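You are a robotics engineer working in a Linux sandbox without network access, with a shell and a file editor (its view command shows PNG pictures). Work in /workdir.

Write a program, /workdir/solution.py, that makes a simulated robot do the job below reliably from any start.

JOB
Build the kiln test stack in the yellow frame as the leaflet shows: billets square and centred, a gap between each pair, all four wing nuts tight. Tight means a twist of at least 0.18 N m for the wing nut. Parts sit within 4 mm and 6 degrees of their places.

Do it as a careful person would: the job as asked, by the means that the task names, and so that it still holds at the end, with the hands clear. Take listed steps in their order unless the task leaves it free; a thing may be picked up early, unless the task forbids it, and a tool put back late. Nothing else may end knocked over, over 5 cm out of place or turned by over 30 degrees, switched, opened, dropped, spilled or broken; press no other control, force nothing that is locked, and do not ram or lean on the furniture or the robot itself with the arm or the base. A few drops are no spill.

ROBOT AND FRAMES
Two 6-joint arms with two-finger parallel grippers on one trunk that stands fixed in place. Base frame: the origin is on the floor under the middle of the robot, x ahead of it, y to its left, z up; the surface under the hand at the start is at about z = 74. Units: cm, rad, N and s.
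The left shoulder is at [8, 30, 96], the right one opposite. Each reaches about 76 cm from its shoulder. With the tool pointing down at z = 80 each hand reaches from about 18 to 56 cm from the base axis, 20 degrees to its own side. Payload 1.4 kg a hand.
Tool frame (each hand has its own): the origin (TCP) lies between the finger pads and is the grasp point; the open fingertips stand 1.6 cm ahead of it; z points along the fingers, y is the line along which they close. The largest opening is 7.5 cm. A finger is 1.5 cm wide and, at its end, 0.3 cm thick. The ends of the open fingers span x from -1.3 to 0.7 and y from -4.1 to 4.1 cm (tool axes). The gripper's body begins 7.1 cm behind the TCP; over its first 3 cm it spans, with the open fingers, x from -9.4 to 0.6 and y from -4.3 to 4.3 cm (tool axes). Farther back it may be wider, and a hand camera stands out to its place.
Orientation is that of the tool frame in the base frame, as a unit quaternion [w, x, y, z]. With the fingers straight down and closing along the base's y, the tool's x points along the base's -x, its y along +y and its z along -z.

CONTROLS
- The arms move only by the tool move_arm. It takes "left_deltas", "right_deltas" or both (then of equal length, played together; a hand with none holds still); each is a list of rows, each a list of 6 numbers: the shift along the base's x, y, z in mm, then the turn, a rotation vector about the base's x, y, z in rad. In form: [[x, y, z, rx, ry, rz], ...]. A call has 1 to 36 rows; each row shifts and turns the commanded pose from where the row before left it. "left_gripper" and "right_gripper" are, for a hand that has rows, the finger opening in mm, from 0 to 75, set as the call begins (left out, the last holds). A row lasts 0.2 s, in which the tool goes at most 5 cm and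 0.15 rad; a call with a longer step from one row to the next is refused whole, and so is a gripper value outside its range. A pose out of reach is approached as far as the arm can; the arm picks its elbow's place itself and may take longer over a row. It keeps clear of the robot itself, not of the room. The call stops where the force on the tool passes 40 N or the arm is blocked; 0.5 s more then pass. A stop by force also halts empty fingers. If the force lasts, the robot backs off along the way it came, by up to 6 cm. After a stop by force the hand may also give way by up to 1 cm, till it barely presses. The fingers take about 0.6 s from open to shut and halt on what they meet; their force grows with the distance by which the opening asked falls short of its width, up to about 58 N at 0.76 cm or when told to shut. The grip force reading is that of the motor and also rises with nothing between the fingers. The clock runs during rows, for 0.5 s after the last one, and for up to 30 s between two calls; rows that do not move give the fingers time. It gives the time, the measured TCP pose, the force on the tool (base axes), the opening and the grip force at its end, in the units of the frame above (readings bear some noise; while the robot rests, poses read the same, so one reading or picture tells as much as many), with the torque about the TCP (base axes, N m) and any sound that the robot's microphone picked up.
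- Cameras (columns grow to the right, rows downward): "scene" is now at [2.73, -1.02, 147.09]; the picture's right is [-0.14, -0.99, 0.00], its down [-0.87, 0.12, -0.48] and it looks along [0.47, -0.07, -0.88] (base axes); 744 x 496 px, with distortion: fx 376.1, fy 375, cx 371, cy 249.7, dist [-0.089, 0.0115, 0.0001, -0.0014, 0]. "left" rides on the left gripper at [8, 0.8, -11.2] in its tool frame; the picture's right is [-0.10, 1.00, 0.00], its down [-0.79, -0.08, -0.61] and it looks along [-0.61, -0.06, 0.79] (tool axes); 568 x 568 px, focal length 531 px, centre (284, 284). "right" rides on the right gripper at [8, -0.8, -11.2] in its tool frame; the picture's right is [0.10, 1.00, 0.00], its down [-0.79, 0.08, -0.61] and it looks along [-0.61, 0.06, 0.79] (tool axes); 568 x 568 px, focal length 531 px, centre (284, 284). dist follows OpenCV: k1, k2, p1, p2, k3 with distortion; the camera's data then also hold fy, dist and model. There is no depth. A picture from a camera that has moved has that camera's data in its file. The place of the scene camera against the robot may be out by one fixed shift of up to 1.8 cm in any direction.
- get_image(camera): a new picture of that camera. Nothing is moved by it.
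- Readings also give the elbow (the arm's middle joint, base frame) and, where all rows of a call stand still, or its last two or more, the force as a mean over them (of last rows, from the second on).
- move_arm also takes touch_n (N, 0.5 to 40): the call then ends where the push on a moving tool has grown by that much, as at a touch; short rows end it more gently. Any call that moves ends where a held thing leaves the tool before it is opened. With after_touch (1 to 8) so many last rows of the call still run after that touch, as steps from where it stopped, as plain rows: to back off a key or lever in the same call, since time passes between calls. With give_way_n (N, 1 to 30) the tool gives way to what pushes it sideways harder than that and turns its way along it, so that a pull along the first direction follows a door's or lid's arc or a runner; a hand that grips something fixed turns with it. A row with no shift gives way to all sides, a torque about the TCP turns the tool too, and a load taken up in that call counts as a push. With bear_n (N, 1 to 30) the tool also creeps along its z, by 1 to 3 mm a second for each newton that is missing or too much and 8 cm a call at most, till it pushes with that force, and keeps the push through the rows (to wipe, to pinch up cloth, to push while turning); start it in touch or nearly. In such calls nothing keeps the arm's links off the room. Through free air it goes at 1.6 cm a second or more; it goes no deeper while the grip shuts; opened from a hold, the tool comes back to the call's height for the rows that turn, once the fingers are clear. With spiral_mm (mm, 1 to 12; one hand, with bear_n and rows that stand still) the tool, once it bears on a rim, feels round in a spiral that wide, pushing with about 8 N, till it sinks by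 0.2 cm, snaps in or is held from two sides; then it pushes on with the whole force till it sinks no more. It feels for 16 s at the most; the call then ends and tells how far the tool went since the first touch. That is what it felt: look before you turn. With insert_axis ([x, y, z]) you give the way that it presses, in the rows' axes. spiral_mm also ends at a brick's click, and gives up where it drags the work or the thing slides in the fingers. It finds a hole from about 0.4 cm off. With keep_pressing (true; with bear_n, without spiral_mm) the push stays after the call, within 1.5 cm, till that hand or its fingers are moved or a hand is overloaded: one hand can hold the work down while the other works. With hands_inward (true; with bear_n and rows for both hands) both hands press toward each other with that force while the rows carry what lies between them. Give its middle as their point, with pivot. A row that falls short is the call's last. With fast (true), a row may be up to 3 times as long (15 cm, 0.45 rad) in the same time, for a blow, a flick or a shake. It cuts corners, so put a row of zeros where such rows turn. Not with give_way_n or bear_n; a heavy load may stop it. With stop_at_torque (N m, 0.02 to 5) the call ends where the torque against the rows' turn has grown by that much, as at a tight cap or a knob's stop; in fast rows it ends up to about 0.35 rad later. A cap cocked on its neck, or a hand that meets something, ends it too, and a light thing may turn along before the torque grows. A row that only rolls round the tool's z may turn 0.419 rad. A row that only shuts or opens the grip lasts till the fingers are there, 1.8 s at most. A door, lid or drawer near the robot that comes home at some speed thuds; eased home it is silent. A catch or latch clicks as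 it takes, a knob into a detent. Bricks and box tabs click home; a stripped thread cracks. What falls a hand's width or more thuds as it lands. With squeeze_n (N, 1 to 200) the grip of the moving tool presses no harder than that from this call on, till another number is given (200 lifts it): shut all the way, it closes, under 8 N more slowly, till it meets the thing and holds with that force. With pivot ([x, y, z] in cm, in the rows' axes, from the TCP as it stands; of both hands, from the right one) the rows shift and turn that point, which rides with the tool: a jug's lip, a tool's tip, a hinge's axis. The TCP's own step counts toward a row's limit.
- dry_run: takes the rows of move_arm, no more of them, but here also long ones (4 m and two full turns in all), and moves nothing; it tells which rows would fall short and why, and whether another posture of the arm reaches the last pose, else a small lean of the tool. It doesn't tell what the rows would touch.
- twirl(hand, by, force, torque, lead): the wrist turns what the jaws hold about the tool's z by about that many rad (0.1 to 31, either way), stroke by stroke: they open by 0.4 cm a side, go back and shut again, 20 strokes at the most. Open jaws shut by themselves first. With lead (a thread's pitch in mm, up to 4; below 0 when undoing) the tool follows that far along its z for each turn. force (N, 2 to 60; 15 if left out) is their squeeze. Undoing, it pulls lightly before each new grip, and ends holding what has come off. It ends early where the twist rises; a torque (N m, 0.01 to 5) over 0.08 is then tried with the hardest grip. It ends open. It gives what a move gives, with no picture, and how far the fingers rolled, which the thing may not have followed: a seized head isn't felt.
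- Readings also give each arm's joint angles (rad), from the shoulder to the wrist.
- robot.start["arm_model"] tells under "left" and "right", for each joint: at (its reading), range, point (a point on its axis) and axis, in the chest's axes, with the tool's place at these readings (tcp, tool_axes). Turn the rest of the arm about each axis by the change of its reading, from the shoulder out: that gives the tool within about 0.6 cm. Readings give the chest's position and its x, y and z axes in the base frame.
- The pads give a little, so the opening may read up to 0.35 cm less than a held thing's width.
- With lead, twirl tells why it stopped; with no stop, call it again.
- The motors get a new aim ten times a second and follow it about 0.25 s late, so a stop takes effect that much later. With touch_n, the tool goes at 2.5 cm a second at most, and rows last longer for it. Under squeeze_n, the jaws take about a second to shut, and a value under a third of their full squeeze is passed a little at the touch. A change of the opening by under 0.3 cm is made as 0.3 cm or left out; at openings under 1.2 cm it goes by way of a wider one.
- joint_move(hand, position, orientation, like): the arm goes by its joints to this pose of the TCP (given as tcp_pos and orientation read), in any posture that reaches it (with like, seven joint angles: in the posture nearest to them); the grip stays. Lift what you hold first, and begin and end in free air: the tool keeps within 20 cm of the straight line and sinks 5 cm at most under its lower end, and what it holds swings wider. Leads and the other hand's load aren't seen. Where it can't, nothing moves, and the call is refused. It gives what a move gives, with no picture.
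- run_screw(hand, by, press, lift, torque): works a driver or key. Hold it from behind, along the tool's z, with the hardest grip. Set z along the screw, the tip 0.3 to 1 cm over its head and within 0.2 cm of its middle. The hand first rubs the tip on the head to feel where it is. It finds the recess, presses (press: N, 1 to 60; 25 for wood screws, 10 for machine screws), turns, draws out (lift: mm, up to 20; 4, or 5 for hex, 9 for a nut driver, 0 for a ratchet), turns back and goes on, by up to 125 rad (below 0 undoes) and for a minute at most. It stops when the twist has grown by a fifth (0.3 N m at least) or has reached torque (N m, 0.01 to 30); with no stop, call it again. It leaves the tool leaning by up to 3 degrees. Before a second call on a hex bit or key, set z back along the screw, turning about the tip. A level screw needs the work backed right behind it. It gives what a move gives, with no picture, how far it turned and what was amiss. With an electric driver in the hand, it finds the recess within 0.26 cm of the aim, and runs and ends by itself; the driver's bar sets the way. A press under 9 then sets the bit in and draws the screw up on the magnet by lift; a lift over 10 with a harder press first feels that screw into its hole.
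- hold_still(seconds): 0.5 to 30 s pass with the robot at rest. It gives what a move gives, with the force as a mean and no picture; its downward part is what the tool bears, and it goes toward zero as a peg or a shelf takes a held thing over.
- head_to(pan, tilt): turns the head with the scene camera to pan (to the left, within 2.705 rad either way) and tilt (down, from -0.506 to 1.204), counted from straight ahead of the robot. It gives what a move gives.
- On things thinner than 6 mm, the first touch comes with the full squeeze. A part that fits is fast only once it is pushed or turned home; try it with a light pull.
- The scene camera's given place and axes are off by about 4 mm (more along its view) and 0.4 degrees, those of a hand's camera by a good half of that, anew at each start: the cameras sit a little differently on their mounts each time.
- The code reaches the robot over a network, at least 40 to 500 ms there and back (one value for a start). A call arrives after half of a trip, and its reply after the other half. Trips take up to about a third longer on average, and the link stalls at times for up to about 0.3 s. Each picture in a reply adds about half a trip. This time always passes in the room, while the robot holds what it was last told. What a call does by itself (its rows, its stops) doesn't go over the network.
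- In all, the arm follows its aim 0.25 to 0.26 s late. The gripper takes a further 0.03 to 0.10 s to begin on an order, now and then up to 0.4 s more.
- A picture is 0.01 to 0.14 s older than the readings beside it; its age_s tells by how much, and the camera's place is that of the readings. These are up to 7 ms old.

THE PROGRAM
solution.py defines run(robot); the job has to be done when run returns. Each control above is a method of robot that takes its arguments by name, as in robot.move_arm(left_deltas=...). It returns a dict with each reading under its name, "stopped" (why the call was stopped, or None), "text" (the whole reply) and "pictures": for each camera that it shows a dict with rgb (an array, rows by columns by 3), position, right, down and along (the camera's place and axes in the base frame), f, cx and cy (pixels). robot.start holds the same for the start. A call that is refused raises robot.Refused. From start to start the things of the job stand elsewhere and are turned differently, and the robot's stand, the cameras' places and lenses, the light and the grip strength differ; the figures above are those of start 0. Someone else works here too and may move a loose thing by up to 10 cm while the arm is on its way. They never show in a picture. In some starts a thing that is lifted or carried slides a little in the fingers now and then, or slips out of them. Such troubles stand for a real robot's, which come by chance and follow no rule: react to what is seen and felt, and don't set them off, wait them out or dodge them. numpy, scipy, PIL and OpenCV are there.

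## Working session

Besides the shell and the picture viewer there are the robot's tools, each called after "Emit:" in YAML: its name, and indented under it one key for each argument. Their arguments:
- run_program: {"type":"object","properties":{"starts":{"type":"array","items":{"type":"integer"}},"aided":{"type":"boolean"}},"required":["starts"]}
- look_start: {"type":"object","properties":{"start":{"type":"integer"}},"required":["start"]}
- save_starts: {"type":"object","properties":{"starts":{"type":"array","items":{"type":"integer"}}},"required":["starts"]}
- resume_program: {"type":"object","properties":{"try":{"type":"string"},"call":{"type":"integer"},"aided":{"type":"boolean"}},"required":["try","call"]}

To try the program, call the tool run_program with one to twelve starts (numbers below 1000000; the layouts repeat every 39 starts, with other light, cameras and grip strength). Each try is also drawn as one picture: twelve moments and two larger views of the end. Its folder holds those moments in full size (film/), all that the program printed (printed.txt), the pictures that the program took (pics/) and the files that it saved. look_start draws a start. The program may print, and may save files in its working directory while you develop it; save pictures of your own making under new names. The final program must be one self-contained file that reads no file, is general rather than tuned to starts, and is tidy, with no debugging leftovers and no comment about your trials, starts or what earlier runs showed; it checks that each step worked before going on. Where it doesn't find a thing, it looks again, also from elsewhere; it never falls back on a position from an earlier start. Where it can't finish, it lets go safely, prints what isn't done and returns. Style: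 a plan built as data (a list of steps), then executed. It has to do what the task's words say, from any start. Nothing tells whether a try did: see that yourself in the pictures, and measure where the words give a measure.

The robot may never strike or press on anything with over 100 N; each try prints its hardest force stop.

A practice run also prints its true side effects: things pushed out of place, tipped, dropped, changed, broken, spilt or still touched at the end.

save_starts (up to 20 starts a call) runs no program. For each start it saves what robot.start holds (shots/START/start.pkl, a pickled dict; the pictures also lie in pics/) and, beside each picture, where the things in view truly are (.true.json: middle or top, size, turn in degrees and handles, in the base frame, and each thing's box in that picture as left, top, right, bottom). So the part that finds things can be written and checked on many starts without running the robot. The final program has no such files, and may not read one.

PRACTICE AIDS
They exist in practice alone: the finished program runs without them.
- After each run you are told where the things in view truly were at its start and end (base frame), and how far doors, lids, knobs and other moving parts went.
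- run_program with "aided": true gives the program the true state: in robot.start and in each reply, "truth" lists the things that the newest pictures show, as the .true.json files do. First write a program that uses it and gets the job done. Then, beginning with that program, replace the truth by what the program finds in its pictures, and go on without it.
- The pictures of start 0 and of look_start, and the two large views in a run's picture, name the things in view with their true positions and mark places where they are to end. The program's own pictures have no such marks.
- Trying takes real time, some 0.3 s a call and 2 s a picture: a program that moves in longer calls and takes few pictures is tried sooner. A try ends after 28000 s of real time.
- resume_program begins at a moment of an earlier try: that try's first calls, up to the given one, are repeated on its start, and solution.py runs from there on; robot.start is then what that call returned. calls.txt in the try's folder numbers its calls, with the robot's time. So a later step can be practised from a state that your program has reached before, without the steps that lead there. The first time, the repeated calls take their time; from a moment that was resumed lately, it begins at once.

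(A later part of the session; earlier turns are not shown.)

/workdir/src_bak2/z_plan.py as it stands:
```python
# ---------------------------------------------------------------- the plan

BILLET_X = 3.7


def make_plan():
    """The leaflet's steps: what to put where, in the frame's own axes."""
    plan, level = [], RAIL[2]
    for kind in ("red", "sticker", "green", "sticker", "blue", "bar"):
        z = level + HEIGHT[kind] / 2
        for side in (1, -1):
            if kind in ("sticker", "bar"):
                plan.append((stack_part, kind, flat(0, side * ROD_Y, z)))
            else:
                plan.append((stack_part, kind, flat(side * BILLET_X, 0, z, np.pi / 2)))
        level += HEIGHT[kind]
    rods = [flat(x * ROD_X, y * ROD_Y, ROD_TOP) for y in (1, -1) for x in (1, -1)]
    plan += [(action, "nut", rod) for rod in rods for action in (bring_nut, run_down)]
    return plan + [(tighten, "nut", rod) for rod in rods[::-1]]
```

```bash
cd /workdir; cat src/g_scene.py src/z_plan.py
```

```text
# ---------------------------------------------------------------- the room

COUNTS = {"red": 2, "green": 2, "blue": 2, "sticker": 4, "bar": 2, "nut": 4}


class Room:
    """What is known of the things, kept up to date from the cameras. The frame is the datum."""

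    def __init__(self, robot):
        self.robot = robot
        self.arms = [Arm(robot, side) for side in ("left", "right")]
        self.frame = self.leaflet = self.table = None
        self.parts = []
        self.blanks = []        # spots that looked like nuts and were none
        self.last_seen = []     # where the part that was missed last had been
        self.top_billets = None     # the kind and places of the pair that was trued up last
        self.setbacks = 0       # failed attempts at the present step
        self.random = np.random.default_rng(0)
        self.scene_error = np.zeros(6)
        self.head, self.turned = robot.start["head pan, tilt"], 0.0

    def things(self, *but):
        known = [self.frame, self.leaflet, *self.parts]
        return [thing for thing in known if thing and thing not in but]

    def landmarks(self):
        """What a hand's camera goes by: the frame, and the clamp bars once they hide it."""
        return [self.frame] + [part for part in self.parts if part.kind == "bar" and part.placed]

    def loose(self, kind):
        return [part for part in self.parts if part.kind == kind and not part.placed]

    def placed_at(self, kind, goal):
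        near = [part for part in self.parts if part.kind == kind and part.placed and norm(part.T[:3, 3] - goal[:3, 3]) < 2.5]
        return near[0] if near else None

    def missing(self, kind):
        return max(0, COUNTS[kind] - sum(part.kind == kind for part in self.parts))

    def forget(self, part):
        self.parts.remove(part)
        self.last_seen = [part.T[:3, 3]]

    def dismiss(self, nut):
        self.forget(nut)
        self.blanks.append(nut.T[:3, 3])

    def variety(self, count=None):
        """Chance costs that grow with the setbacks, so that a step is tried in other ways."""
        return self.random.uniform(0, 0.8 * self.setbacks, count)

    # ---- moving among the things

    def go(self, arm, goal, opening=None):
        """Takes an arm to a posture by a free way, with the other one parked."""
        for other in self.arms:
            if other is not arm:
                self.park(other)
        self.travel(arm, goal, opening)

    def travel(self, arm, goal, opening=None):
        widest = max(arm.opening, opening or 0)
        for margin in (1.8, 0.9, 0.4):
            way = route(arm, goal, self.things(arm.held), margin, widest)
            if way:
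                return check(arm.glide(way, opening=opening), "the arm was stopped on its way")
        raise Trouble("no free way for the arm")

    def park(self, arm):
        if not arm.is_parked():
            self.travel(arm, PARKED)

    # ---- the scene camera

    def scene(self, turned=0.0):
        """A view from the head with the arms out of the way, its pose put right by the frame."""
        for arm in self.arms:
            self.park(arm)
        if turned != self.turned:
            self.robot.head_to(pan=self.head[0] + turned, tilt=self.head[1])
            self.turned = turned
        view = View(self.robot.get_image(camera="scene")["pictures"]["scene"])
        given = view.T
        view.T = nudged(given, self.scene_error)
        for arm in self.arms:
            arm.hide_in(view)
        view.paint(view.hidden, np.array(list(itertools.product(*np.linspace(*PLATFORM, 9).T[:2], [PLATFORM[1][2]]))))
        if self.frame:
            frame, free = self.frame, {view: spread(0.3, 0.004)}
        else:
            _, x, y, yaw = candidates(view, "frame", TABLE + 1, (42, 0, 40), 1, np.arange(-0.8, 0.81, 0.1))[0]
            frame = Thing("frame", flat(x, y, TABLE, yaw))
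            free = {frame: sliding(frame, 1.5, 1.5, 0.08), view: spread((0, 0, 0.8), 0.007)}
        fit = Fit([view], [frame], free, self.parts, spacing=3).search().refine()
        note("scene", fit.support())
        if fit.support()[0] > 0.5:
            self.frame, self.scene_error = frame, twist_between(given, view.T)
        else:
            view.T = nudged(given, self.scene_error)
        return view

    def in_sight(self, view, part):
        points = carry(part.T, part_spheres(part)[:, :3])
        shown = view.shows(points, 8)
        for thing in self.things(part):
            shown &= ~thing.covers(view.T[:3, 3], points, 0.3)
        return shown.mean() > 0.7

    def survey(self):
        """Finds the parts on the table anew, turning the head where some don't show."""
        spots = []
        for turned in (0, 0.45, -0.45):
            view = self.scene(turned)
            if not turned:
                self.parts = [part for part in self.parts if not ((part.fallen or lies_low(part.T)) and self.in_sight(view, part))]
            if self.frame:
                self.leaflet = self.leaflet or find_leaflet(view, self.frame)
                self.table = self.table or TablePlan(view, self.things())
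                self.search(view, [flat_guesses], self.frame.T[:3, 3] + 10 * X, 70, 0.6)
                spots += TablePlan(view, self.things()).spots()
                if sum(map(self.missing, COUNTS)) == len(self.nuts_at(spots)):
                    break
        check(self.frame, "the frame isn't in sight")
        self.parts += self.nuts_at(spots)
        note("survey", [(p.kind, p.T[:2, 3].round(1), round(np.degrees(yaw_of(p.T)))) for p in self.parts if not p.placed], view=view, things=self.parts)

    def search(self, view, guessers, place, radius, needed):
        """Adds the missing long parts that a view shows around a place with the needed support."""
        guesses = [guess for kind in COUNTS if kind != "nut" and self.missing(kind) for guesser in guessers
                   for guess in guesser(view, kind, 7 if radius > 10 else 2, self.things(), (*place[:2], radius))]
        for _, support, part in sorted(guesses, key=lambda guess: -guess[0]):
            on_table = self.table.on_table(carry(part.T, [(-9, 0, 0), (0, 0, 0), (9, 0, 0)]), 2).sum() >= 2
            if support > needed and on_table and self.missing(part.kind) and not overlaps(part, self.things()):
                self.parts.append(part)

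    def nuts_at(self, spots):
        nuts = []
        spots = [(score * 0.3 ** sum(norm((place - blank)[:2]) < 1.5 for blank in self.blanks), place) for score, place in spots]
        for score, place in sorted(spots, key=lambda spot: -spot[0]):
            apart = all(thing.distance(place) > 0.6 for thing in self.things() + nuts)
            near = min(norm((place - arm.points[0])[:2]) for arm in self.arms) < 66
            if score > 1.3 * 0.75 ** self.setbacks and apart and near and len(nuts) < self.missing("nut"):
                nuts.append(Thing("nut", flat(*place[:2], TABLE), NUT_ANY_WAY))
        return nuts

    def oversee(self, parts):
        """Measures from the head where parts lie on the stack. Tells whether they all show."""
        view, found = self.scene(), True
        for part in parts:
            before = part.T
            fit = Fit([view], [part], {part: sliding(part, 0.5, 0.3, 0.02)}, self.things(), spacing=2).search().refine()
            note("overseen", part.kind, fit.support(), twist_between(before, part.T), view=view, things=[self.frame, part])
            if fit.support()[0] < 0.5:
                part.T, found = before, False
        return found

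    # ---- the hand cameras

    def calibrate(self, arm, count=6):
        """Looks at the frame from the postures that tell most about the arm's errors, till enough views agree."""
        random = np.random.default_rng(1)
        tools = []
        for yaw, pitch, roll, z, dx, dy in random.uniform((-0.6, -0.2, -0.3, 97, -4, -4), (1.9, 0.55, 0.3, 101, 4, 4), (300, 6)):
            R = turn(-Z * arm.sign * yaw) @ turn(-Y * pitch) @ turn(X * roll) @ DOWN
            eye, sight = R @ arm.mount[:3, 3], R @ SIGHT
            aim = self.frame.T[:3, 3] + (dx, dy, 4)
            tools.append(pose(aim + sight * (z + eye[2] - aim[2]) / sight[2] - eye, R))
        Q, reached = arm.solve(tools)
        Q = Q[reached & (Q[:, 2] > STRAIGHT_ELBOW) & (arm_clearance(arm, Q, self.things()) > 2.9) & (arm.tool(Q)[:, 0, 3] > 20)][:40]
        jacobians = [arm.camera_jacobian(q) for q in Q]
        good = 0
        for _ in range(3 * count):
            gains = [np.linalg.slogdet(J @ arm.doubt @ J.T + spread(0.08, 0.003))[1] for J in jacobians]
            best = int(np.argmax(gains - 0.8 * np.linalg.norm(Q - arm.q, axis=1) - 9 * (np.abs(Q - arm.q).max(1) < 0.1)))
            self.go(arm, Q[best], (4.0, 7.5, 1.5)[good % 3])
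            view = arm.look()
            if good < 3:
                arm.find_fingertips(view)
            good += arm.fit(view, [self.frame], {}, self.parts, 0.7, good < 3)
            if arm.surprise > 20:
                arm.reset_calibration()
                good = 0
            if good == count:
                return
        raise Trouble("the %s hand's camera doesn't make out the frame" % arm.side)

    def look(self, arm):
        """A view from the hand, its pose put right by the frame where that shows."""
        view = arm.look()
        if sum(len(Edges(view, thing, self.things()).points) for thing in self.landmarks()) > 80:
            arm.fit(view, self.landmarks(), {}, self.parts)
        if arm.held:
            arm.held.T = arm.tool() @ arm.grip
        return view

    def find_again(self, arm, part):
        """Measures a part that rests on a level support. Tells whether it is about where it was."""
        view = self.look(arm)
        if part.kind == "nut":
            found = arm.fit(view, [part], {part: sliding(part, 0.3, 0.3, 0.1) + rocking(part)}, self.things(), 0.65)
        elif part.fallen:
            found = arm.fit(view, [part], {part: tumbling(part, view.T[:3, 3], 0.25)}, self.things(), 0.65)
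        else:
            sagging = spread((0, 0, 0.3), 0.01) * (is_strip(part) and not lies_low(part.T))
            found = arm.fit(view, [part], {part: sliding(part, 0.8, 0.5, 0.04) + sagging}, self.things(), 0.65)
        note("found", part.kind, found, part.T[:3, 3], np.degrees(yaw_of(part.T)), view=view, things=[self.frame, part])
        return found

    def confirm(self, arm, part):
        if not self.find_again(arm, part):
            self.forget(part)
            raise Trouble("the %s isn't where it was" % part.kind)

    def see_held(self, arm):
        """Measures how the held part sits in the fingers."""
        view, part = self.look(arm), arm.held
        expected, results = part.T, []
        closing = arm.tool()[:3, 1]
        ahead = unit(np.cross(closing, Z))
        axes = np.kron(np.eye(2), np.array([ahead, closing, np.cross(ahead, closing)]).T)
        skew = spinning(part, 0.12) * (part.kind == "nut")
        for along, up, angle, starts in ((0.3, 0.18, 0.04, 1), (1.0, 0.6, 0.2, 6), (3.0, 0.3, 0.1, 6)):
            part.T = expected
            prior = axes @ spread((along, 0.06, up), (0.02, angle, 0.015)) @ axes.T + skew
            fit = Fit([view], [part], {part: prior}, self.things(), spacing=6).best(starts, 0.8)
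            note("held", part.kind, fit.support(), axes.T @ twist_between(expected, part.T), view=view, things=[self.frame, part])
            results.append((fit.support()[0] - 0.03 * len(results), part.T))
            if results[-1][0] > 0.75:
                break
        support, seen = max(results, key=lambda result: result[0])
        part.T = seen if support > 0.58 else expected
        check(support > 0.58, "the %s doesn't show in the fingers" % part.kind)
        arm.hold(part)


# ---------------------------------------------------------------- after a setback

def put_back(room, arm):
    """Lays the held part down where it was taken from."""
    part = arm.held
    if room.frame.distance(part.T[:3, 3]) < 8:
        arm.line(raised(arm.tool(), max(0.5, TABLE + ROD_TOP + 3 - part.T[2, 3])))
    room.travel(arm, arm.solve(raised(arm.taken_at, HOVER - 1))[0])
    arm.line(raised(arm.taken_at, 0.1), 0.8)
    let_go(arm, part.T, HOVER)


def free_hands(room):
    """Empties the hands and draws them up from whatever they touch."""
    for arm in room.arms:
        part = arm.held
        if part and arm.opening < 0.3:
            room.forget(part)
            arm.held = part = None
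        if part:
            arm.hold(part)
            put_back(room, arm)
        elif not arm.is_parked():
            arm.relax()
            if arm.opening > 0.3:
                arm.set_fingers(arm.opening + 1.0)
            arm.line(raised(arm.tool(), 4))


def look_at(room, place, distance, choice):
    """Takes a hand's camera to one of the vantages of a place. Gives the arm, or None if none gets there."""
    options = vantages(room, place, distance)
    if options:
        arm, q = options[(room.setbacks - 1 + choice) % len(options)]
        room.go(arm, q, 7.5)
        return arm


def examine(room, part):
    """Finds from close by how a part lies that has turned up somewhere new."""
    for choice in range(2):
        arm = look_at(room, part.T[:3, 3], 27, choice)
        if not arm:
            return
        view = room.look(arm)
        room.parts.remove(part)
        count = len(room.parts)
        room.search(view, [flat_guesses, fallen_guesses], part.T[:3, 3], 6, 0.72)
        note("examined", part.kind, [(p.kind, p.fallen, is_on_edge(p), p.T[:3, 3]) for p in room.parts[count:]], view=view, things=room.parts)
        if len(room.parts) > count:
            return
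        room.parts.append(part)
    if part.fallen:
        room.forget(part)


def look_around(room):
    """Finds the loose parts anew, with a hand's camera where the head's doesn't show them."""
    before = [part for part in room.parts if not part.fallen]
    room.survey()
    behind = [carry(room.frame.T, (18, y, 0)) for y in (0, 14, -14)]
    if any(room.missing(kind) for kind in COUNTS if kind != "nut"):
        view = room.scene()
        room.search(view, [fallen_guesses], (room.last_seen + behind)[0], 35, 0.62)
        note("fallen?", [(p.kind, is_on_edge(p), p.T[:3, 3]) for p in room.parts if p.fallen], view=view, things=room.parts)
    for part in [part for part in room.parts if part.kind != "nut"]:
        if not any(old.kind == part.kind and norm(old.T[:3, 3] - part.T[:3, 3]) < 1.0 for old in before):
            examine(room, part)
    for place in room.last_seen + behind:
        arm = any(map(room.missing, COUNTS)) and look_at(room, np.r_[place[:2], TABLE], 34, 0)
        if arm:
            view = room.look(arm)
            room.search(view, [flat_guesses, fallen_guesses], place, 22, 0.8)
            spots = TablePlan(view, room.things(), room.table).spots()
            room.parts += room.nuts_at([(score / 3, spot) for score, spot in spots if norm((spot - place)[:2]) < 18])
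            note("searched", [kind for kind in COUNTS if room.missing(kind)], view=view, things=room.parts)


def recover(room):
    """Gets back to where a step can begin: hands empty, parts flat on the table, the top billets true."""
    free_hands(room)
    look_around(room)
    for _ in range(4):
        fallen = [part for part in room.parts if part.fallen]
        if fallen:
            part = max(fallen, key=lambda part: part.T[2, 3])
            lay_flat(room, part)
            if part not in room.parts:
                look_around(room)
    height = max((part.T[2, 3] for part in room.parts if part.placed), default=0)
    if room.top_billets and height < room.top_billets[1][2, 3] + 0.5:
        true_up(room, *room.top_billets)


# ---------------------------------------------------------------- the plan

BILLET_X = 3.7
ATTEMPTS = 7


def get_ready(room, kind):
    room.survey()
    for arm in room.arms:
        room.calibrate(arm)


def clear_hands(room, kind):
    for arm in room.arms:
        room.park(arm)


def make_plan():
    """The leaflet's steps: what each is, its action, the kind of part, and places in the frame's own axes."""
    plan, level = [("find the parts", get_ready, None, [])], RAIL[2]
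    for kind in ("red", "sticker", "green", "sticker", "blue", "bar"):
        z = level + HEIGHT[kind] / 2
        level += HEIGHT[kind]
        if kind in ("sticker", "bar"):
            plan += [("thread on a " + kind, stack_part, kind, [flat(0, side * ROD_Y, z)]) for side in (1, -1)]
        else:
            places = [flat(side * BILLET_X, 0, z, np.pi / 2) for side in (1, -1)]
            plan += [("lay a %s billet" % kind, stack_part, kind, [place]) for place in places]
            plan += [("true up the %s billets" % kind, true_up, kind, places)]
    rods = [flat(x * ROD_X, y * ROD_Y, ROD_TOP) for y in (1, -1) for x in (1, -1)]
    for rod in rods:
        plan += [("set on a wing nut", bring_nut, "nut", [rod]), ("run down a wing nut", run_down, "nut", [rod])]
    plan += [("tighten a wing nut", tighten, "nut", [rod]) for rod in rods[::-1]]
    return plan + [("clear the hands", clear_hands, None, [])]


def carry_out(room, name, action, kind, places):
    """Does one step of the plan, with new attempts after setbacks. Tells whether it is done."""
    for room.setbacks in range(ATTEMPTS):
        try:
            if room.setbacks:
                recover(room)
            action(room, kind, *[room.frame.T @ place for place in places])
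            return True
        except (Trouble, room.robot.Refused) as trouble:
            print("%s: %s" % (name, trouble))
            note("TROUBLE", name, trouble)
    return False


def give_up(room, steps):
    for _ in range(3):
        try:
            free_hands(room)
            clear_hands(room, None)
            break
        except (Trouble, room.robot.Refused) as trouble:
            print("letting go:", trouble)
    print("Not done: %s, and the %d steps after it." % (steps[0][0], len(steps) - 1))


def run(robot):
    room, plan = Room(robot), make_plan()
    for index, step in enumerate(plan):
        if not carry_out(room, *step):
            return give_up(room, plan[index:])
    print("The stack is built and its four wing nuts are tight.")
```

```bash
cd /workdir; cat src/h_parts.py
```

```text
# ---------------------------------------------------------------- billets, stickers and bars

HOVER = 4.5
HALF_TURN = flat(0, 0, 0, np.pi)


def grips_of(part):
    """Tool poses in a part's frame with the hand facing along its x, and what each costs."""
    grips, costs, height = [], [], height_of(part)
    for pitch, back, lift in itertools.product((-0.15, 0, 0.15, 0.3, 0.42, 0.54, 0.66),
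                                               (-3, -1.5, 0, 1.2, 2.2, 3.3, 4.4, 5.5, 7, 8.6), (0.3, 0.8)):
        low = height / 2 - 1.5 + lift / 2 if is_on_edge(part) else lift - height * (0.5 if is_strip(part) else 0.4)
        R = turn(-Y * pitch) @ DOWN
        grips.append(pose((-back - 0.8 * np.sin(pitch), 0, low + TIP[2] * np.cos(pitch) + 0.6 * abs(np.sin(pitch))), R))
        x, _, z = carry(inverse(grips[-1]), (-ROD_X - 0.2 if is_strip(part) else -9.6, 0, height / 2))
        blind_end = (8 - x) / (11.2 + z) < 0.21
        costs.append(0.06 * back ** 2 + 3 * (pitch - 0.2) ** 2 + 2.5 * (lift - 0.3) + 3 * blind_end)
    return np.array(grips), np.array(costs)


def bearing_of(arm, T):
    return np.arctan2(*(T[:3, 3] - arm.points[0])[1::-1])


def tightness(arm, Q):
    """A cost for postures near the ends of the joints' ranges."""
    room = np.minimum(Q - arm.limits[:, 0], arm.limits[:, 1] - Q)
    room[..., 2] = np.minimum(room[..., 2], Q[..., 2] - STRAIGHT_ELBOW)
    return (10 * np.maximum(0.2 - room, 0)).sum(-1)


def access(room, arm, part, tools, rise, openings, spare=0.0):
    """For tool poses at a part: the cost of coming down to each from above, and the best opening."""
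    heights = np.linspace(0, rise, max(3, int(rise / 2.5) + 1))
    Q, reached = arm.solve([[raised(T, height) for height in heights] for T in tools])
    reached = reached.all(1) & (Q[..., 2] > STRAIGHT_ELBOW + spare).all(1)
    costs = np.full((len(openings), len(tools)), np.inf)
    if reached.any():
        for i, opening in enumerate(openings):
            gap = arm_clearance(arm, Q[reached], room.things(part), opening, table=False).min(1)
            cost = tightness(arm, Q[reached]).max(1) + 4 * np.maximum(0.5 - gap, 0) + 0.5 * i
            costs[i, reached] = np.where(gap > -0.05, cost, np.inf)
    return costs.min(0) + room.variety(len(tools)), np.array(openings)[costs.argmin(0)]


def pick_options(room, arm, part):
    """For each grip its cost at the part, the opening, and the way round that the part is taken."""
    grips, _ = grips_of(part)
    openings = width_of(part) + np.array([1.7, 1.1, 0.7])
    options = [access(room, arm, part, part.T @ way @ grips, HOVER, openings, 0.12) for way in (pose(), HALF_TURN)]
    costs, openings = np.array(options).swapaxes(0, 1)
    way = costs.argmin(0)
    crossing = 0.1 * max(0, arm.sign * (room.frame.T[1, 3] - part.T[1, 3]))
    return costs.min(0) + crossing, openings[way, np.arange(len(grips))], way


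def entry_height(part, goal):
    """How far above its goal a part is clear of the rods, or of what lies on the table."""
    if lies_low(goal):
        return HOVER
    return TABLE + ROD_TOP + HEIGHT[part.kind] / 2 - goal[2, 3] + 1.2


def place_options(room, arm, part, goal, grips):
    rise = entry_height(part, goal)
    costs = np.array([access(room, arm, part, goal @ way @ grips, rise, [width_of(part) + 0.8])[0] for way in (pose(), HALF_TURN)])
    return costs.min(0), costs.argmin(0)


class Move:
    """How one arm takes a part and lays it down at a goal."""

    def __init__(self, cost, arm, part, grip, opening, goal):
        self.cost, self.arm, self.part, self.grip, self.opening, self.goal = cost, arm, part, grip, opening, goal


def plan_move(room, part, goal, picks, reach=5.6):
    """The best move of a part to a goal, or None; reach is how far from its middle it may be held."""
    grips, grip_costs = grips_of(part)
    moves = []
    for arm, (costs, openings, ways) in picks.items():
        usable = np.flatnonzero(np.isfinite(costs) & (np.abs(grips[:, 0, 3]) < reach + 0.6))
        if len(usable):
            place_costs, place_ways = place_options(room, arm, part, goal, grips[usable])
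            total = (costs + grip_costs)[usable] + place_costs + 0.5 * arm.is_parked()
            i, best = total.argmin(), usable[total.argmin()]
            flip = HALF_TURN if ways[best] else pose()
            end = goal @ HALF_TURN if ways[best] != place_ways[i] else goal
            moves.append(Move(total[i], arm, part, flip @ grips[best], openings[best], end))
    return cheapest(moves)


def cheapest(plans):
    return min((plan for plan in plans if plan and np.isfinite(plan.cost)), key=lambda plan: plan.cost, default=None)


def all_picks(room, part):
    return {arm: pick_options(room, arm, part) for arm in room.arms}


def datum(part):
    """The pose from which grips are reckoned: the fingers close level on a nut that has rolled."""
    return spun(part.T, np.cross(Z, part.T[:3, 2])) if part.kind == "nut" and not is_upright(part) else part.T


def reach_down(arm, tool, level):
    """Lowers the fingers till they just touch a surface, to get at a wing that lies on it."""
    tool = raised(tool, level - lowest_of(tool, FINGER_ENDS))
    arm.line(raised(tool, 0.7))
    arm.settle(arm.tool(dipped(arm, arm.solve(tool, arm.q)[0], -0.7)), 0.15, depth=0.2, tries=2)
    dip(arm, lowest_of(arm.tool(), FINGER_ENDS) - level + 0.1)
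    note("reached", twist_between(tool, arm.tool()), arm.force)
    check(lowest_of(arm.tool(), FINGER_ENDS) < level + 0.6, "the fingers met something")


def pick(room, move):
    arm, part = move.arm, move.part
    room.go(arm, arm.solve(raised(datum(part) @ move.grip, HOVER))[0], move.opening)
    room.confirm(arm, part)
    tool = datum(part) @ move.grip
    above = raised(tool, 1.6 if part.kind == "nut" else min(height_of(part), 3) + 0.3)
    arm.line(above)
    arm.settle(above, 0.3 * (move.opening - width_of(part)), depth=0.3, tries=3)
    if part.kind == "nut" and not is_upright(part):
        reach_down(arm, tool, lowest_of(part.T, NUT_CORNERS))
    else:
        arm.line(tool)
        check(arm.tool()[2, 3] < tool[2, 3] + 0.7, "the fingers met something")
        arm.settle(tool, 0.17, tries=2)
    arm.set_fingers(0)
    note("closed", arm.opening, arm.force)
    check(abs(arm.opening - width_of(part)) < 0.5, "the fingers missed the %s" % part.kind)
    part.placed = False
    closing = arm.tool()[:3, 1]
    part.T = shifted(part.T, closing * (closing @ (arm.tool()[:3, 3] - part.T[:3, 3])))
    arm.hold(part)
    arm.taken_at = arm.tool()
    check(arm.line(raised(arm.tool(), HOVER - 1)), "the %s didn't come up" % part.kind)
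    room.see_held(arm)


def tool_for(arm, goal):
    """The tool pose that has the held part at a goal. A nut's skew in the fingers is of no account."""
    return goal @ inverse(spun(arm.grip, Y) if arm.held.kind == "nut" else arm.grip)


def ends_of(arm):
    """Where the rods enter the held part, or like points on a billet, in the tool frame."""
    if arm.held.kind == "nut":
        return arm.grip[None, :3, 3]
    return carry(arm.grip, [(end * ROD_X, 0, -HEIGHT[arm.held.kind] / 2) for end in (-1, 1)])


def let_go(arm, rest, rise):
    """Opens the fingers, which leaves the held part at the pose rest, and draws the hand up."""
    part, arm.held = arm.held, None
    part.T = rest
    arm.set_fingers(width_of(part) + 0.9)
    arm.line(raised(arm.tool(), rise), 2.5)


def lay_down(room, arm, goal, within):
    part = arm.held
    rise = entry_height(part, goal)
    Q, reached = arm.solve(raised(tool_for(arm, goal), rise))
    check(reached, "the place is out of reach with this grip")
    room.go(arm, Q)
    room.see_held(arm)
    check(arm.line(raised(tool_for(arm, goal), 1.2), 2), "the %s met something" % part.kind)
    room.see_held(arm)
    arm.settle(raised(tool_for(arm, goal), 0.5), within, ends_of(arm), depth=0.3)
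    arm.line(raised(tool_for(arm, goal), -0.05))
    note("down", twist_between(goal, part.T), arm.force)
    let_go(arm, goal, min(rise, 6))


def dipped(arm, q, depth):
    """The posture that is lower by a turn of the shoulder alone."""
    return q - np.eye(6)[1] * depth / arm.jacobian(q)[2, 1]


class HoleSearch:
    """Weighs, tap by tap, how far a strip's holes may truly be from where the camera puts them."""

    HOLES = np.array([(-ROD_X, 0, 0), (ROD_X, 0, 0)])

    def __init__(self, entry, random):
        self.entry = entry
        self.errors = random.normal(0, 0.11, (800, 1, 2)) + random.normal(0, 0.05, (800, 1, 1)) * ((0, -1), (0, 1))
        self.weights = np.ones(len(self.errors))

    def chances(self, offsets):
        return 0.9 * np.exp(-(np.linalg.norm(offsets + self.errors, axis=-1) / 0.15) ** 4)

    def aim(self):
        """The pose over the rods at which both holes are likeliest to go in."""
        options = np.vstack([np.zeros((1, 2, 2)), -self.errors[:200 * (self.weights != 1).any()]])
        best = max(options, key=lambda offsets: self.weights @ self.chances(offsets).prod(1))
        return self.entry @ flat(*best.mean(0), 0, (best[1, 1] - best[0, 1]) / (2 * ROD_X))

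    def tapped(self, T, entered):
        chances = self.chances((carry(inverse(self.entry) @ T, self.HOLES) - self.HOLES)[:, :2])
        self.weights *= np.where(entered, chances + 0.05, 1 - chances).prod(1)


def hover_over(room, arm, goal, looks):
    """Brings the held part to where a dip of the shoulder alone takes it down to the goal."""
    for _ in range(max(1, looks)):
        if looks:
            room.see_held(arm)
        before = arm.q
        above = arm.tool(dipped(arm, arm.solve(tool_for(arm, goal), arm.q)[0], -0.5))
        arm.settle(above, 0.07, ends_of(arm), depth=0.25, tries=6 if looks else 4)
        if np.abs(arm.q - before).max() < 0.01:
            break


def dip(arm, depth):
    arm.follow([dipped(arm, arm.q, depth * share) for share in eased(abs(depth), 0.3)], touching=depth > 0)


def find_rods(room, arm, entry):
    """Taps the held strip on the rods' tops till both have entered its holes."""
    part, search = arm.held, HoleSearch(entry, room.random)
    for tap in range(18):
        hover_over(room, arm, search.aim(), 0 if tap % 4 else 3)
        dip(arm, part.T[2, 3] - entry[2, 3] + 0.85)
        note("dipped", twist_between(entry, part.T), arm.force)
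        if part.T[2, 3] < entry[2, 3] - 0.2:
            room.see_held(arm)
        heights = carry(arm.tool(), ends_of(arm))[:, 2] - TABLE - ROD_TOP
        note("heights", heights, twist_between(entry, part.T))
        if heights.max() < -0.28:
            return
        search.tapped(part.T, heights < -0.45)
        dip(arm, heights.min() - 0.6)
    raise Trouble("the %s's holes don't find the rods" % part.kind)


def thread_on(room, arm, goal):
    """Lowers a sticker or bar over its two rods."""
    part = arm.held
    rise = entry_height(part, goal)
    Q, reached = arm.solve(raised(tool_for(arm, goal), rise))
    check(reached, "the rods are out of reach with this grip")
    room.go(arm, Q)
    find_rods(room, arm, raised(goal, rise - 1.2))
    for _ in range(3):
        arm.line(raised(tool_for(arm, goal), 0.1), 1.5)
        note("down", twist_between(goal, part.T), arm.force)
        if part.T[2, 3] < goal[2, 3] + 1.5:
            return let_go(arm, goal, min(rise, 6))
        arm.relax()
        room.see_held(arm)
    raise Trouble("the %s sticks on the rods" % part.kind)


def sits_at(part, goal):
    offset, angle = part.T[:3, 3] - goal[:3, 3], abs(wrapped(yaw_of(part.T) - yaw_of(goal), np.pi))
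    note("placed", part.kind, offset, np.degrees(angle))
    return norm(offset[:2]) < (0.4 if is_strip(part) else 0.27) and abs(offset[2]) < 0.45 and angle < 0.04


def stack_part(room, kind, goal):
    """Brings a part of this kind to its place in the stack."""
    for _ in range(8):
        if room.placed_at(kind, goal):
            return
        parts = room.loose(kind)
        check(parts, "no loose %s is in sight" % kind)
        picks = {part: all_picks(room, part) for part in [part for part in parts if not lies_low(part.T)] or parts}
        move = cheapest([plan_move(room, part, goal, options) for part, options in picks.items()])
        if not move:
            bring_nearer(room, picks, goal)
            continue
        arm, part = move.arm, move.part
        note("move", kind, arm.side, move.cost, part.T[:2, 3], move.grip[:3, 3], np.arccos(-move.grip[2, 2]), move.opening)
        pick(room, move)
        if is_strip(part):
            thread_on(room, arm, move.goal)
        else:
            lay_down(room, arm, move.goal, 0.1)
        if not (room.find_again(arm, part) or room.oversee([part])):
            room.forget(part)
            raise Trouble("the %s isn't where it was laid" % kind)
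        part.placed = sits_at(part, goal)
        if part.placed and is_strip(part):
            part.T = move.goal
    raise Trouble("the %s can't be brought to its place" % kind)


def true_up(room, kind, *goals):
    """Checks a pair of billets from above, and lays anew one that is off its place."""
    for _ in range(4):
        for goal in goals:
            stack_part(room, kind, goal)
        parts = [room.placed_at(kind, goal) for goal in goals]
        room.oversee(parts)
        astray = [part for part, goal in zip(parts, goals) if not sits_at(part, goal)]
        if not astray:
            room.top_billets = kind, *goals
            return
        astray[0].placed = False
    raise Trouble("the %s billets don't lie square and centred" % kind)
```

```bash
cd /workdir; cat src/i_nearer.py src/j_nuts.py
```

```text
# ---------------------------------------------------------------- parts that lie badly

def table_gap(room, part, poses):
    """The least gap of a part, lying at each of the poses, from other things and the table's edge."""
    local = np.array([(x, y, 0) for x in np.linspace(-1, 1, 13) for y in (-1, 0, 1)]) * part.shape.boxes[0, 1]
    points = local @ poses[..., :3, :3].swapaxes(-1, -2) + poses[..., None, :3, 3]
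    points[..., 2] = TABLE + 0.5
    gap = clearance(points, np.zeros(len(local)), room.things(part), table=False)
    return np.where(room.table.on_table(points, 1.0).all(-1), gap, -1.0)


def best_of(costs, count):
    order = np.argsort(costs)[:count]
    return order[np.isfinite(costs[order])]


def free_spots(room, part, gap):
    """Poses in which a part would lie on the table with a gap around it, the nearer ones first."""
    x, y, _ = part.T[:3, 3]
    z, wide = TABLE + height_of(part) / 2, 32 if lies_low(part.T) else 45
    spots = np.array([flat(*values) for values in room.random.uniform((28, y - wide, z, -1.3), (56, y + wide, z, 1.3), (1500, 4))])
    spots = spots[table_gap(room, part, spots) > gap]
    return spots[np.argsort(np.linalg.norm(spots[:, :2, 3] - (x, y), axis=1) + room.random.uniform(0, 25, len(spots)))[:120]]


def plan_transfer(room, part, picks, spots, onward):
    """The best move of a part to one of some spots, each with a cost of going on from it, or None."""
    grips, grip_costs = grips_of(part)
    onward = onward + 0.03 * np.linalg.norm(spots[:, :2, 3] - part.T[:2, 3], axis=1)
    spots, onward = spots[np.isfinite(onward)], onward[np.isfinite(onward)]
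    moves = []
    for arm, (costs, openings, ways) in picks.items():
        for i in best_of(costs + grip_costs, 4 if len(spots) else 0):
            flip = HALF_TURN if ways[i] else pose()
            total = onward + costs[i] + grip_costs[i] + access(room, arm, part, spots @ grips[i], HOVER, [width_of(part) + 1.7])[0]
            moves.append(Move(total.min(), arm, part, flip @ grips[i], openings[i], spots[total.argmin()] @ flip))
    return cheapest(moves)


def plan_relay(room, part, goal, picks):
    """A move to a spot on the table from where the part can be taken to its goal, or None."""
    grips, grip_costs = grips_of(part)
    spots = free_spots(room, part, 1.2)
    onward = np.full(len(spots), np.inf)
    for arm in room.arms if len(spots) else ():
        costs = place_options(room, arm, part, goal, grips)[0] + grip_costs
        for i in best_of(np.where(np.abs(grips[:, 0, 3]) < 5, costs, np.inf), 2):
            onward = np.minimum(onward, costs[i] + access(room, arm, part, spots @ grips[i], HOVER, [width_of(part) + 1.7], 0.12)[0])
    return plan_transfer(room, part, picks, spots, onward)


def lay_flat(room, part):
    """Lays a fallen part flat on the table. One on its edge is leaned over till it drops on its face."""
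    spots = free_spots(room, part, 2.8 if is_on_edge(part) else 1.2)
    if is_on_edge(part):
        corners = list(itertools.product(*part.shape.boxes[0].T))
        leaning = [spot @ pose(R=turn(X * room.random.choice((-0.87, 0.87)))) for spot in spots]
        spots = np.array([raised(T, TABLE + 0.25 - lowest_of(T, corners)) for T in leaning]).reshape(-1, 4, 4)
    move = plan_transfer(room, part, all_picks(room, part), spots, 0.1 * np.abs(spots[:, 0, 3] - 40))
    check(move, "the fallen %s can't be taken as it lies" % part.kind)
    note("lay flat", move.arm.side, move.cost, part.T[:3, 3], is_on_edge(part), move.grip[:3, 3], np.arccos(-move.grip[2, 2]), move.goal[:2, 3], np.degrees(yaw_of(move.goal)))
    arm = move.arm
    pick(room, move)
    if not is_on_edge(part):
        lay_down(room, arm, move.goal, 0.3)
        part.fallen = False
        return
    room.go(arm, arm.solve(raised(tool_for(arm, move.goal), 3))[0])
    arm.line(tool_for(arm, move.goal), 1.0)
    arm.held = None
    room.forget(part)
    arm.set_fingers(width_of(part) + 0.7)
    arm.line(arm.tool() @ pose(-3 * Z), 0.7)
    arm.line(raised(arm.tool(), 3))


def trailing(T, hole, paths, wheelbase):
    """Poses of a strip that is pulled by a hole along each path, its far end trailing."""
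    toward = np.tile(np.sign(hole) * T[:3, 0], (len(paths), 1))
    poses = np.tile(T, (*paths.shape[:2], 1, 1))
    for i in range(1, paths.shape[1]):
        toward = unit(paths[:, i] - paths[:, i - 1] + wheelbase * toward)
        poses[:, i, :3, 0] = np.sign(hole) * toward
        poses[:, i, :3, 1] = np.cross(Z, poses[:, i, :3, 0])
        poses[:, i, :2, 3] = (paths[:, i] - abs(hole) * toward)[:, :2]
    return poses


def stretch(arm, poses, grip):
    """How far out the wrist has to be to take a strip at these poses."""
    wrists = [poses[..., :2, :] @ (way @ grip @ (-4.4, 0, -22, 1)) for way in (pose(), HALF_TURN)]
    return np.linalg.norm(np.array(wrists) - arm.points[0, :2], axis=-1).min(0)


def poking(point, R):
    """The tool pose that has the lowest corner of the shut fingers at a point."""
    corners = FINGER_ENDS @ R.T
    lowest = corners[corners[:, 2] < corners[:, 2].min() + 0.05].mean(0)
    return pose(point - lowest, R)


class Drag:
    """How one arm pulls a strip over the table with its fingertips in a hole."""

    def __init__(self, cost, arm, part, hole, R, path):
        self.cost, self.arm, self.part, self.hole, self.R, self.path = cost, arm, part, hole, R, path

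    def start(self):
        return carry(self.part.T, (self.hole, 0, HEIGHT[self.part.kind] / 2))


def plan_drag(room, part):
    random = room.random
    grips, grip_costs = grips_of(part)
    usual = grips[np.argmin(grip_costs)]
    drags = []
    for arm, hole in itertools.product(room.arms, (-ROD_X, ROD_X)):
        start = carry(part.T, (hole, 0, HEIGHT[part.kind] / 2))
        bearing = np.arctan2(*(start - arm.points[0])[1::-1])
        leans = np.array(list(itertools.product((0, -0.3, 0.3, -0.6, 0.6), range(len(POKES)))))
        Rs = np.array([turn(Z * (bearing + swing)) @ turn(-Y * POKES[int(i)][0]) @ DOWN @ turn(Z * POKES[int(i)][1]) for swing, i in leans])
        costs = access(room, arm, part, [poking(start - 0.5 * Z, R) for R in Rs], 3.5, [0.0], 0.1)[0]
        costs += 0.4 * np.abs(leans[:, 0]) + 0.25 * leans[:, 1]
        if not np.isfinite(costs).any():
            continue
        angles = bearing + np.pi + random.uniform(-1.7, 1.7, (400, 1)) * (1, 0.6) + random.normal(0, 0.4, (400, 2)) * (0, 1)
        legs = np.dstack([np.cos(angles), np.sin(angles), 0 * angles]) * random.uniform(1.5, 16, (400, 2, 1))
        paths = start + np.cumsum(np.repeat(np.concatenate([0 * legs[:, :1], legs / 8], 1), (1, 8, 8), 1), 1)
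        outcomes = np.array([trailing(part.T, hole, paths, wheelbase) for wheelbase in (12.5, 25)])
        gaps = table_gap(room, part, outcomes)
        travel = np.linalg.norm(paths - start, axis=2)
        short = np.maximum(np.minimum(1.2, gaps[..., :1] - 0.3 + 0.1 * travel) - gaps, 0).max((0, 2))
        scores = 0.3 * np.maximum(stretch(arm, outcomes[:, :, -1], usual).mean(0), 43) + 5 * short + 0.03 * np.abs(legs).sum((1, 2))
        scores[(short > 0.6) | (travel[:, -1] < 4)] = np.inf
        for i, j in itertools.product(best_of(costs, 4), best_of(scores, 14)):
            drags.append(Drag(costs[i] + scores[j], arm, part, hole, Rs[i], paths[j] - start))
    for drag in sorted(drags, key=lambda drag: drag.cost)[:150]:
        Q, reached = drag.arm.solve([poking(drag.start() + shift - 0.3 * Z, drag.R) for shift in drag.path[::2]])
        if reached.all() and Q[:, 2].min() > STRAIGHT_ELBOW and arm_clearance(drag.arm, Q, room.things(part), 0.0).min() > 0.3:
            return drag
    return None


POKES = ((0.6, 0), (0.78, 0), (0.9, 0.8), (0.9, -0.8), (1.08, 0.95), (1.08, -0.95))      # pitch, roll


def pull_over(room, drag):
    arm, part = drag.arm, drag.part
    room.go(arm, arm.solve(poking(drag.start() + 3 * Z, drag.R))[0], 0.0)
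    room.confirm(arm, part)
    start = drag.start()
    arm.line(poking(start + 0.6 * Z, drag.R))
    arm.settle(poking(start + 0.6 * Z, drag.R), 0.12, depth=0.3, tries=4)
    arm.line(poking(start - 0.7 * Z, drag.R), 0.6, touching=True)
    note("poked", twist_between(poking(start, drag.R), arm.tool()), arm.force)
    shifts = np.vstack([np.linspace(a, b, int(norm(b - a) / 0.7) + 2)[1:] for a, b in zip(drag.path, drag.path[1:])])
    arm.slack = np.clip(arm.slack, -2 * FRICTION, 2 * FRICTION)
    arm.follow(arm.solve([poking(start + shift - 0.7 * Z, drag.R) for shift in shifts], arm.q)[0], touching=True)
    note("dragged", twist_between(poking(start + drag.path[-1], drag.R), arm.tool()), arm.force, drag.path[[8, 16], :2])
    arm.line(raised(arm.tool(), 4))
    part.T = trailing(part.T, drag.hole, (start + drag.path)[None], 18)[0, -1]
    note("expected", part.T[:2, 3], np.degrees(yaw_of(part.T)))
    room.survey()


def bring_nearer(room, picks, goal):
    """Lays one of the parts where it can be taken from, or else pulls one nearer."""
    move = cheapest([plan_relay(room, part, goal, options) for part, options in picks.items()
                     if any(np.isfinite(costs).any() for costs, _, _ in options.values())])
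    if move:
        note("relay", move.arm.side, move.cost, move.part.T[:2, 3], move.grip[:3, 3], np.arccos(-move.grip[2, 2]), move.goal[:2, 3], np.degrees(yaw_of(move.goal)))
        pick(room, move)
        lay_down(room, move.arm, move.goal, 0.3)
        return
    drag = cheapest([plan_drag(room, part) for part in picks])
    check(drag, "no part of that kind is within reach")
    note("drag", drag.arm.side, drag.cost, drag.start(), np.arccos(-drag.R[2, 2]), drag.path[[8, 16], :2])
    pull_over(room, drag)


# ---------------------------------------------------------------- taking up the wing nuts

WING_END = np.array([0, 0, 1.57])       # midway between the flat ends of the wings
PINCH = np.array([0.0, 0, 1.0])         # where the pads hold those ends, tool frame
NUT_OPENING = 5.2
LEANS = np.array([-0.45, -0.3, -0.15, 0, 0.15, 0.3, 0.45, 0.6, 0.78])    # of a hand at the table
RESTS = ((0, 0), (np.pi / 2, 0), (np.pi / 2, 0.3), (np.pi / 2, -0.3), (2.0, 0))    # tip and roll of a nut at rest
NUT_SCORE = 0.38                        # how well a nut's outline has to fit
LEAD_IN = 0.8                           # how far a nut slides down its rod before the thread begins


def resting(x, y, yaw, tip=0.0, roll=0.0, level=TABLE):
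    """A nut on a level surface, tipped about the line of its wings and rolled about its bore."""
    T = flat(x, y, level, yaw) @ pose(R=turn(X * tip) @ turn(Z * roll))
    return raised(T, level - lowest_of(T, NUT_CORNERS))


def tip_of(T):
    return np.arctan2(T[2, 1], T[2, 2])


def hub_of(nut):
    return carry(nut.T, Z)


def spot_nut(view, place, radius, others, level=TABLE):
    """The nut that best explains the edges near a place on a level surface, and how well it does."""
    line = np.arange(-radius, radius + 0.01, 0.17)
    shifts = np.stack(np.meshgrid(line, line), -1).reshape(-1, 2)
    shifts = shifts[np.linalg.norm(shifts, axis=1) < radius]
    shifts = np.c_[shifts, np.zeros(len(shifts))]
    middle = np.r_[place[:2], level + 1.0]
    shifts = shifts[clearance((middle + shifts)[:, None], np.zeros(1), others, False) > 0.5]
    moves = (view.project(middle + shifts) - view.project(middle))[:, None]
    guesses = []
    for tip, roll in RESTS if len(shifts) else ():
        found = []
        for yaw in np.arange(0, 2 * np.pi if tip else np.pi, np.pi / 16):
            nut = Thing("nut", resting(*place[:2], yaw, tip, roll, level))
            nut.T[:2, 3] -= nut.T[:2, 2]
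            edges = Edges(view, nut, [], 6)
            if len(edges.points) > 15:
                scores = edges.agreement(2, moves).mean(1)
                nut.T = shifted(nut.T, shifts[scores.argmax()])
                found.append((scores.max(), nut))
        guesses += sorted(found, key=lambda guess: -guess[0])[:3]
    best = 0.0, None
    for _, nut in guesses:
        fit = Fit([view], [nut], {nut: spread((0.25, 0.25, 0.2), (0, 0, 0.15)) + rocking(nut)}, others, spacing=3).search(2).refine()
        edges = Edges(view, nut, others, 3)
        score = edges.agreement(1).sum() / max(len(edges.points), 110)
        ray = nut.T[:3, 3] - view.T[:3, 3]
        nut.T = shifted(nut.T, ray * (level - lowest_of(nut.T, NUT_CORNERS)) / ray[2])
        if score > best[0] and not overlaps(nut, others):
            best = score, nut
            nut.support = fit.support()  # DEV
    return best


def vantages(room, place, distance):
    """Arms and postures that have the hand's camera this far from a place, the best first."""
    looks = []
    for arm in room.arms:
        tools = []
        for swing, lean in itertools.product((0, -0.7, 0.7), (0, 0.3, 0.6)):
            R = turn(Z * (bearing_of(arm, pose(place)) + swing)) @ turn(-Y * lean) @ DOWN
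            tools.append(pose(place - R @ (arm.mount[:3, 3] + distance * SIGHT), R))
        costs = access(room, arm, None, tools, 0.5, [7.5])[0] + 3 * np.abs(np.array(tools)[:, 2, 0])
        looks += [(cost + 0.05 * norm(place - arm.points[0]), arm, T) for cost, T in zip(costs, tools) if np.isfinite(cost)]
    return [(arm, arm.solve(T)[0]) for _, arm, T in sorted(looks, key=lambda look: look[0])]


def glance(room, nut):
    """Finds from close by how the nuts lie around one that only the scene camera has shown."""
    place = nut.T[:3, 3] + Z
    for arm, q in vantages(room, place, 21)[:3]:
        room.go(arm, q, 7.5)
        view = room.look(arm)
        near = [part for part in room.loose("nut") if norm(hub_of(part) - place) < 5]
        found = []
        for radius in (2.5, 6, 6):
            others = room.things(*near) + found
            score, seen = spot_nut(view, place, radius, others)
            note("nut", score, *((seen.support, seen.T[:3, 3], np.degrees(yaw_of(seen.T)), np.degrees(tip_of(datum(seen))), np.degrees(np.arcsin(seen.T[2, 0]))) if seen else ()), view=view, things=[seen])
            if score > NUT_SCORE:
                found.append(seen)
            elif radius > 3:
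                break
        if found:
            room.parts = [part for part in room.parts if part not in near] + found
            return found[0]
    room.dismiss(nut)
    raise Trouble("what looked like a wing nut is none")


def nut_grip(pitch):
    """The tool pose, in a nut's frame, that holds it by the ends of its wings."""
    R = turn(X * pitch) @ turn(Z * np.pi / 2) @ DOWN
    return pose(WING_END - R @ PINCH, R)


def nut_picks(room, arm, nut):
    """The ways to take a nut from the table: cost, which way round, and the pitch against it."""
    options = [(way, lean - tip_of(datum(nut) @ way), lean) for way in (pose(), HALF_TURN) for lean in LEANS]
    costs = access(room, arm, nut, [datum(nut) @ way @ nut_grip(pitch) for way, pitch, _ in options], HOVER, [NUT_OPENING], 0.12)[0]
    return [(cost + lean ** 2, way, pitch) for cost, (way, pitch, lean) in zip(costs, options) if np.isfinite(cost)]


def rod_approach(room, arm, nut, goal, pitch):
    """The cost of setting a nut on its rod with a grip of this pitch, and the nut's best pose there."""
    swings = np.array([0, -0.35, 0.35, -0.7, 0.7, -1.1, 1.1])
    goals = [flat(*goal[:3, 3], bearing_of(arm, goal) + swing - np.pi / 2) for swing in swings]
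    tools = [raised(T, -LEAD_IN - 0.2) @ nut_grip(pitch) for T in goals]
    costs = access(room, arm, nut, tools, 4, [NUT_OPENING], 0.15)[0] + 0.5 * np.abs(swings) + 7 * pitch ** 2
    return costs.min(), goals[costs.argmin()]


def plan_nut(room, nut, goal):
    """The next move of a nut: to its rod, or to a spot where it stands better. None if there is none."""
    picks = {arm: nut_picks(room, arm, nut) for arm in room.arms}
    finals = {arm: [rod_approach(room, arm, nut, goal, lean) for lean in LEANS] for arm in room.arms}
    moves = []
    for arm, options in picks.items():
        for cost, way, pitch in options if is_upright(nut) else ():
            final, end = finals[arm][np.abs(LEANS - pitch).argmin()]
            moves.append(Move(cost + final, arm, nut, way @ nut_grip(pitch), NUT_OPENING, end @ way))
    direct = cheapest(moves)
    if direct and direct.cost < 2.5:
        return direct
    stand = {arm: [(finals[arm][i][0], LEANS[i]) for i in best_of(np.array([cost for cost, _ in finals[arm]]), 2)] for arm in room.arms}
    lie = {arm: [(0.0, LEANS[-1] - np.pi / 2), (0.0, LEANS[0] + np.pi / 2)] for arm in room.arms}
    return cheapest([direct, plan_nut_relay(room, nut, picks, 0.0, stand)]) or plan_nut_relay(room, nut, picks, np.pi / 2, lie)


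def plan_nut_relay(room, nut, picks, tip, onward_grips):
    """The best move to a spot where the nut rests with this tip and can be taken with one of some grips."""
    random = room.random
    x, y, _ = nut.T[:3, 3]
    spots = np.vstack([random.normal((x, y, 0), (2, 2, 9), (40, 3)), random.uniform((25, y - 40, -4), (55, y + 40, 4), (160, 3))])
    places = np.c_[spots[:, :2], np.full(len(spots), TABLE + 1)]
    spots = spots[(clearance(places[:, None], np.ones(1), room.things(nut), False) > 2.9) & room.table.on_table(places, 4)]
    rests = np.array([resting(*spot, tip) for spot in spots]).reshape(-1, 4, 4)
    onward = np.full(len(spots), np.inf)
    for arm, way in itertools.product(room.arms, (pose(), HALF_TURN)):
        for cost, pitch in onward_grips[arm] if len(spots) else ():
            if abs(pitch + tip_of(rests[0] @ way)) < 0.8:
                onward = np.minimum(onward, cost + access(room, arm, nut, rests @ way @ nut_grip(pitch), HOVER, [NUT_OPENING], 0.2)[0])
    onward += 2.5 + 0.02 * np.linalg.norm(spots[:, :2] - (x, y), axis=1)
    moves = []
    for arm, options in picks.items():
        for cost, way, pitch in sorted(options, key=lambda option: option[0]):
            rest = min((tip, -tip), key=lambda angle: abs(pitch + angle))
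            release = np.clip(pitch + rest, -0.5, 0.88) - pitch
            chosen = best_of(onward, 40)
            if abs(release - rest) < 0.36 and len(chosen) and sum(move.arm is arm for move in moves) < 4:
                goals = np.array([resting(*spot + (0, 0, np.pi * (rest < 0)), release) for spot in spots[chosen]])
                total = onward[chosen] + access(room, arm, nut, goals @ nut_grip(pitch), HOVER, [NUT_OPENING], 0.1)[0]
                total += cost + 5 * (release - rest) ** 2
                moves.append(Move(total.min(), arm, nut, way @ nut_grip(pitch), NUT_OPENING, goals[total.argmin()] @ way))
    return cheapest(moves)


def set_down(room, arm, goal):
    """Puts the held nut on the table. Let go with a small tip, it settles."""
    nut = arm.held
    room.go(arm, arm.solve(raised(tool_for(arm, goal), 2.5))[0])
    room.see_held(arm)
    arm.line(raised(tool_for(arm, goal), -0.15), 1.0)
    note("set down", twist_between(goal, nut.T), arm.force)
    let_go(arm, flat(*hub_of(nut)[:2], TABLE), HOVER)
    view = room.look(arm)
    score, seen = spot_nut(view, nut.T[:3, 3], 2.0, room.things(nut))
    note("nut", score, *((seen.support, seen.T[:3, 3], np.degrees(yaw_of(seen.T)), np.degrees(tip_of(datum(seen))), np.degrees(np.arcsin(seen.T[2, 0]))) if seen else ()), view=view, things=[seen])
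    if score > NUT_SCORE:
        nut.T = seen.T
    else:
        nut.shape = NUT_ANY_WAY


def set_on_rod(room, arm, goal):
    """Lowers the held nut over the top of its rod, feeling for the bore."""
    nut = arm.held
    room.go(arm, arm.solve(raised(tool_for(arm, goal), 2.5))[0])
    for _ in range(4):
        hover_over(room, arm, goal, 3)
        dip(arm, nut.T[2, 3] - goal[2, 3] + LEAD_IN + 0.4)
        note("dipped", twist_between(goal, nut.T), arm.force)
        if nut.T[2, 3] > goal[2, 3] - 0.6:
            arm.feel_in(-Z)
            note("felt", twist_between(goal, nut.T), arm.force, arm.reply["stopped"])
        arm.relax()
        room.see_held(arm)
        offset = nut.T[:3, 3] - goal[:3, 3]
        if offset[2] < -0.6 and norm(offset[:2]) < 0.35:
            nut.placed = True
            return let_go(arm, flat(*goal[:2, 3], goal[2, 3] - LEAD_IN, yaw_of(nut.T)), 2.5)
        arm.line(raised(arm.tool(), 0.8 - offset[2]))
    raise Trouble("the wing nut doesn't go over its rod")


def bring_nut(room, kind, goal):
    """Brings a wing nut to the top of a rod, standing it up first if it lies on its side."""
    if room.placed_at(kind, goal):
        return room.placed_at(kind, goal)
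    side = goal[1, 3] - room.frame.T[1, 3]
    check(room.loose(kind), "no loose wing nut is in sight")
    nut = min(room.loose(kind), key=lambda nut: (side * (nut.T[1, 3] - room.frame.T[1, 3]) < 0) + 0.01 * norm(nut.T[:3, 3] - goal[:3, 3]) + room.variety())
    for _ in range(6):
        if nut.shape is NUT_ANY_WAY:
            nut = glance(room, nut)
        move = plan_nut(room, nut, goal)
        if not move:
            room.dismiss(nut)
            raise Trouble("the wing nut can't be taken as it lies")
        note("nut move", move.arm.side, move.cost, nut.T[:3, 3], is_upright(nut), tip_of(move.grip @ inverse(nut_grip(0))), move.goal[:3, 3], tip_of(move.goal))
        pick(room, move)
        if not lies_low(move.goal):
            set_on_rod(room, move.arm, move.goal)
            return nut
        set_down(room, move.arm, move.goal)
    raise Trouble("the wing nut can't be brought to its rod")
```

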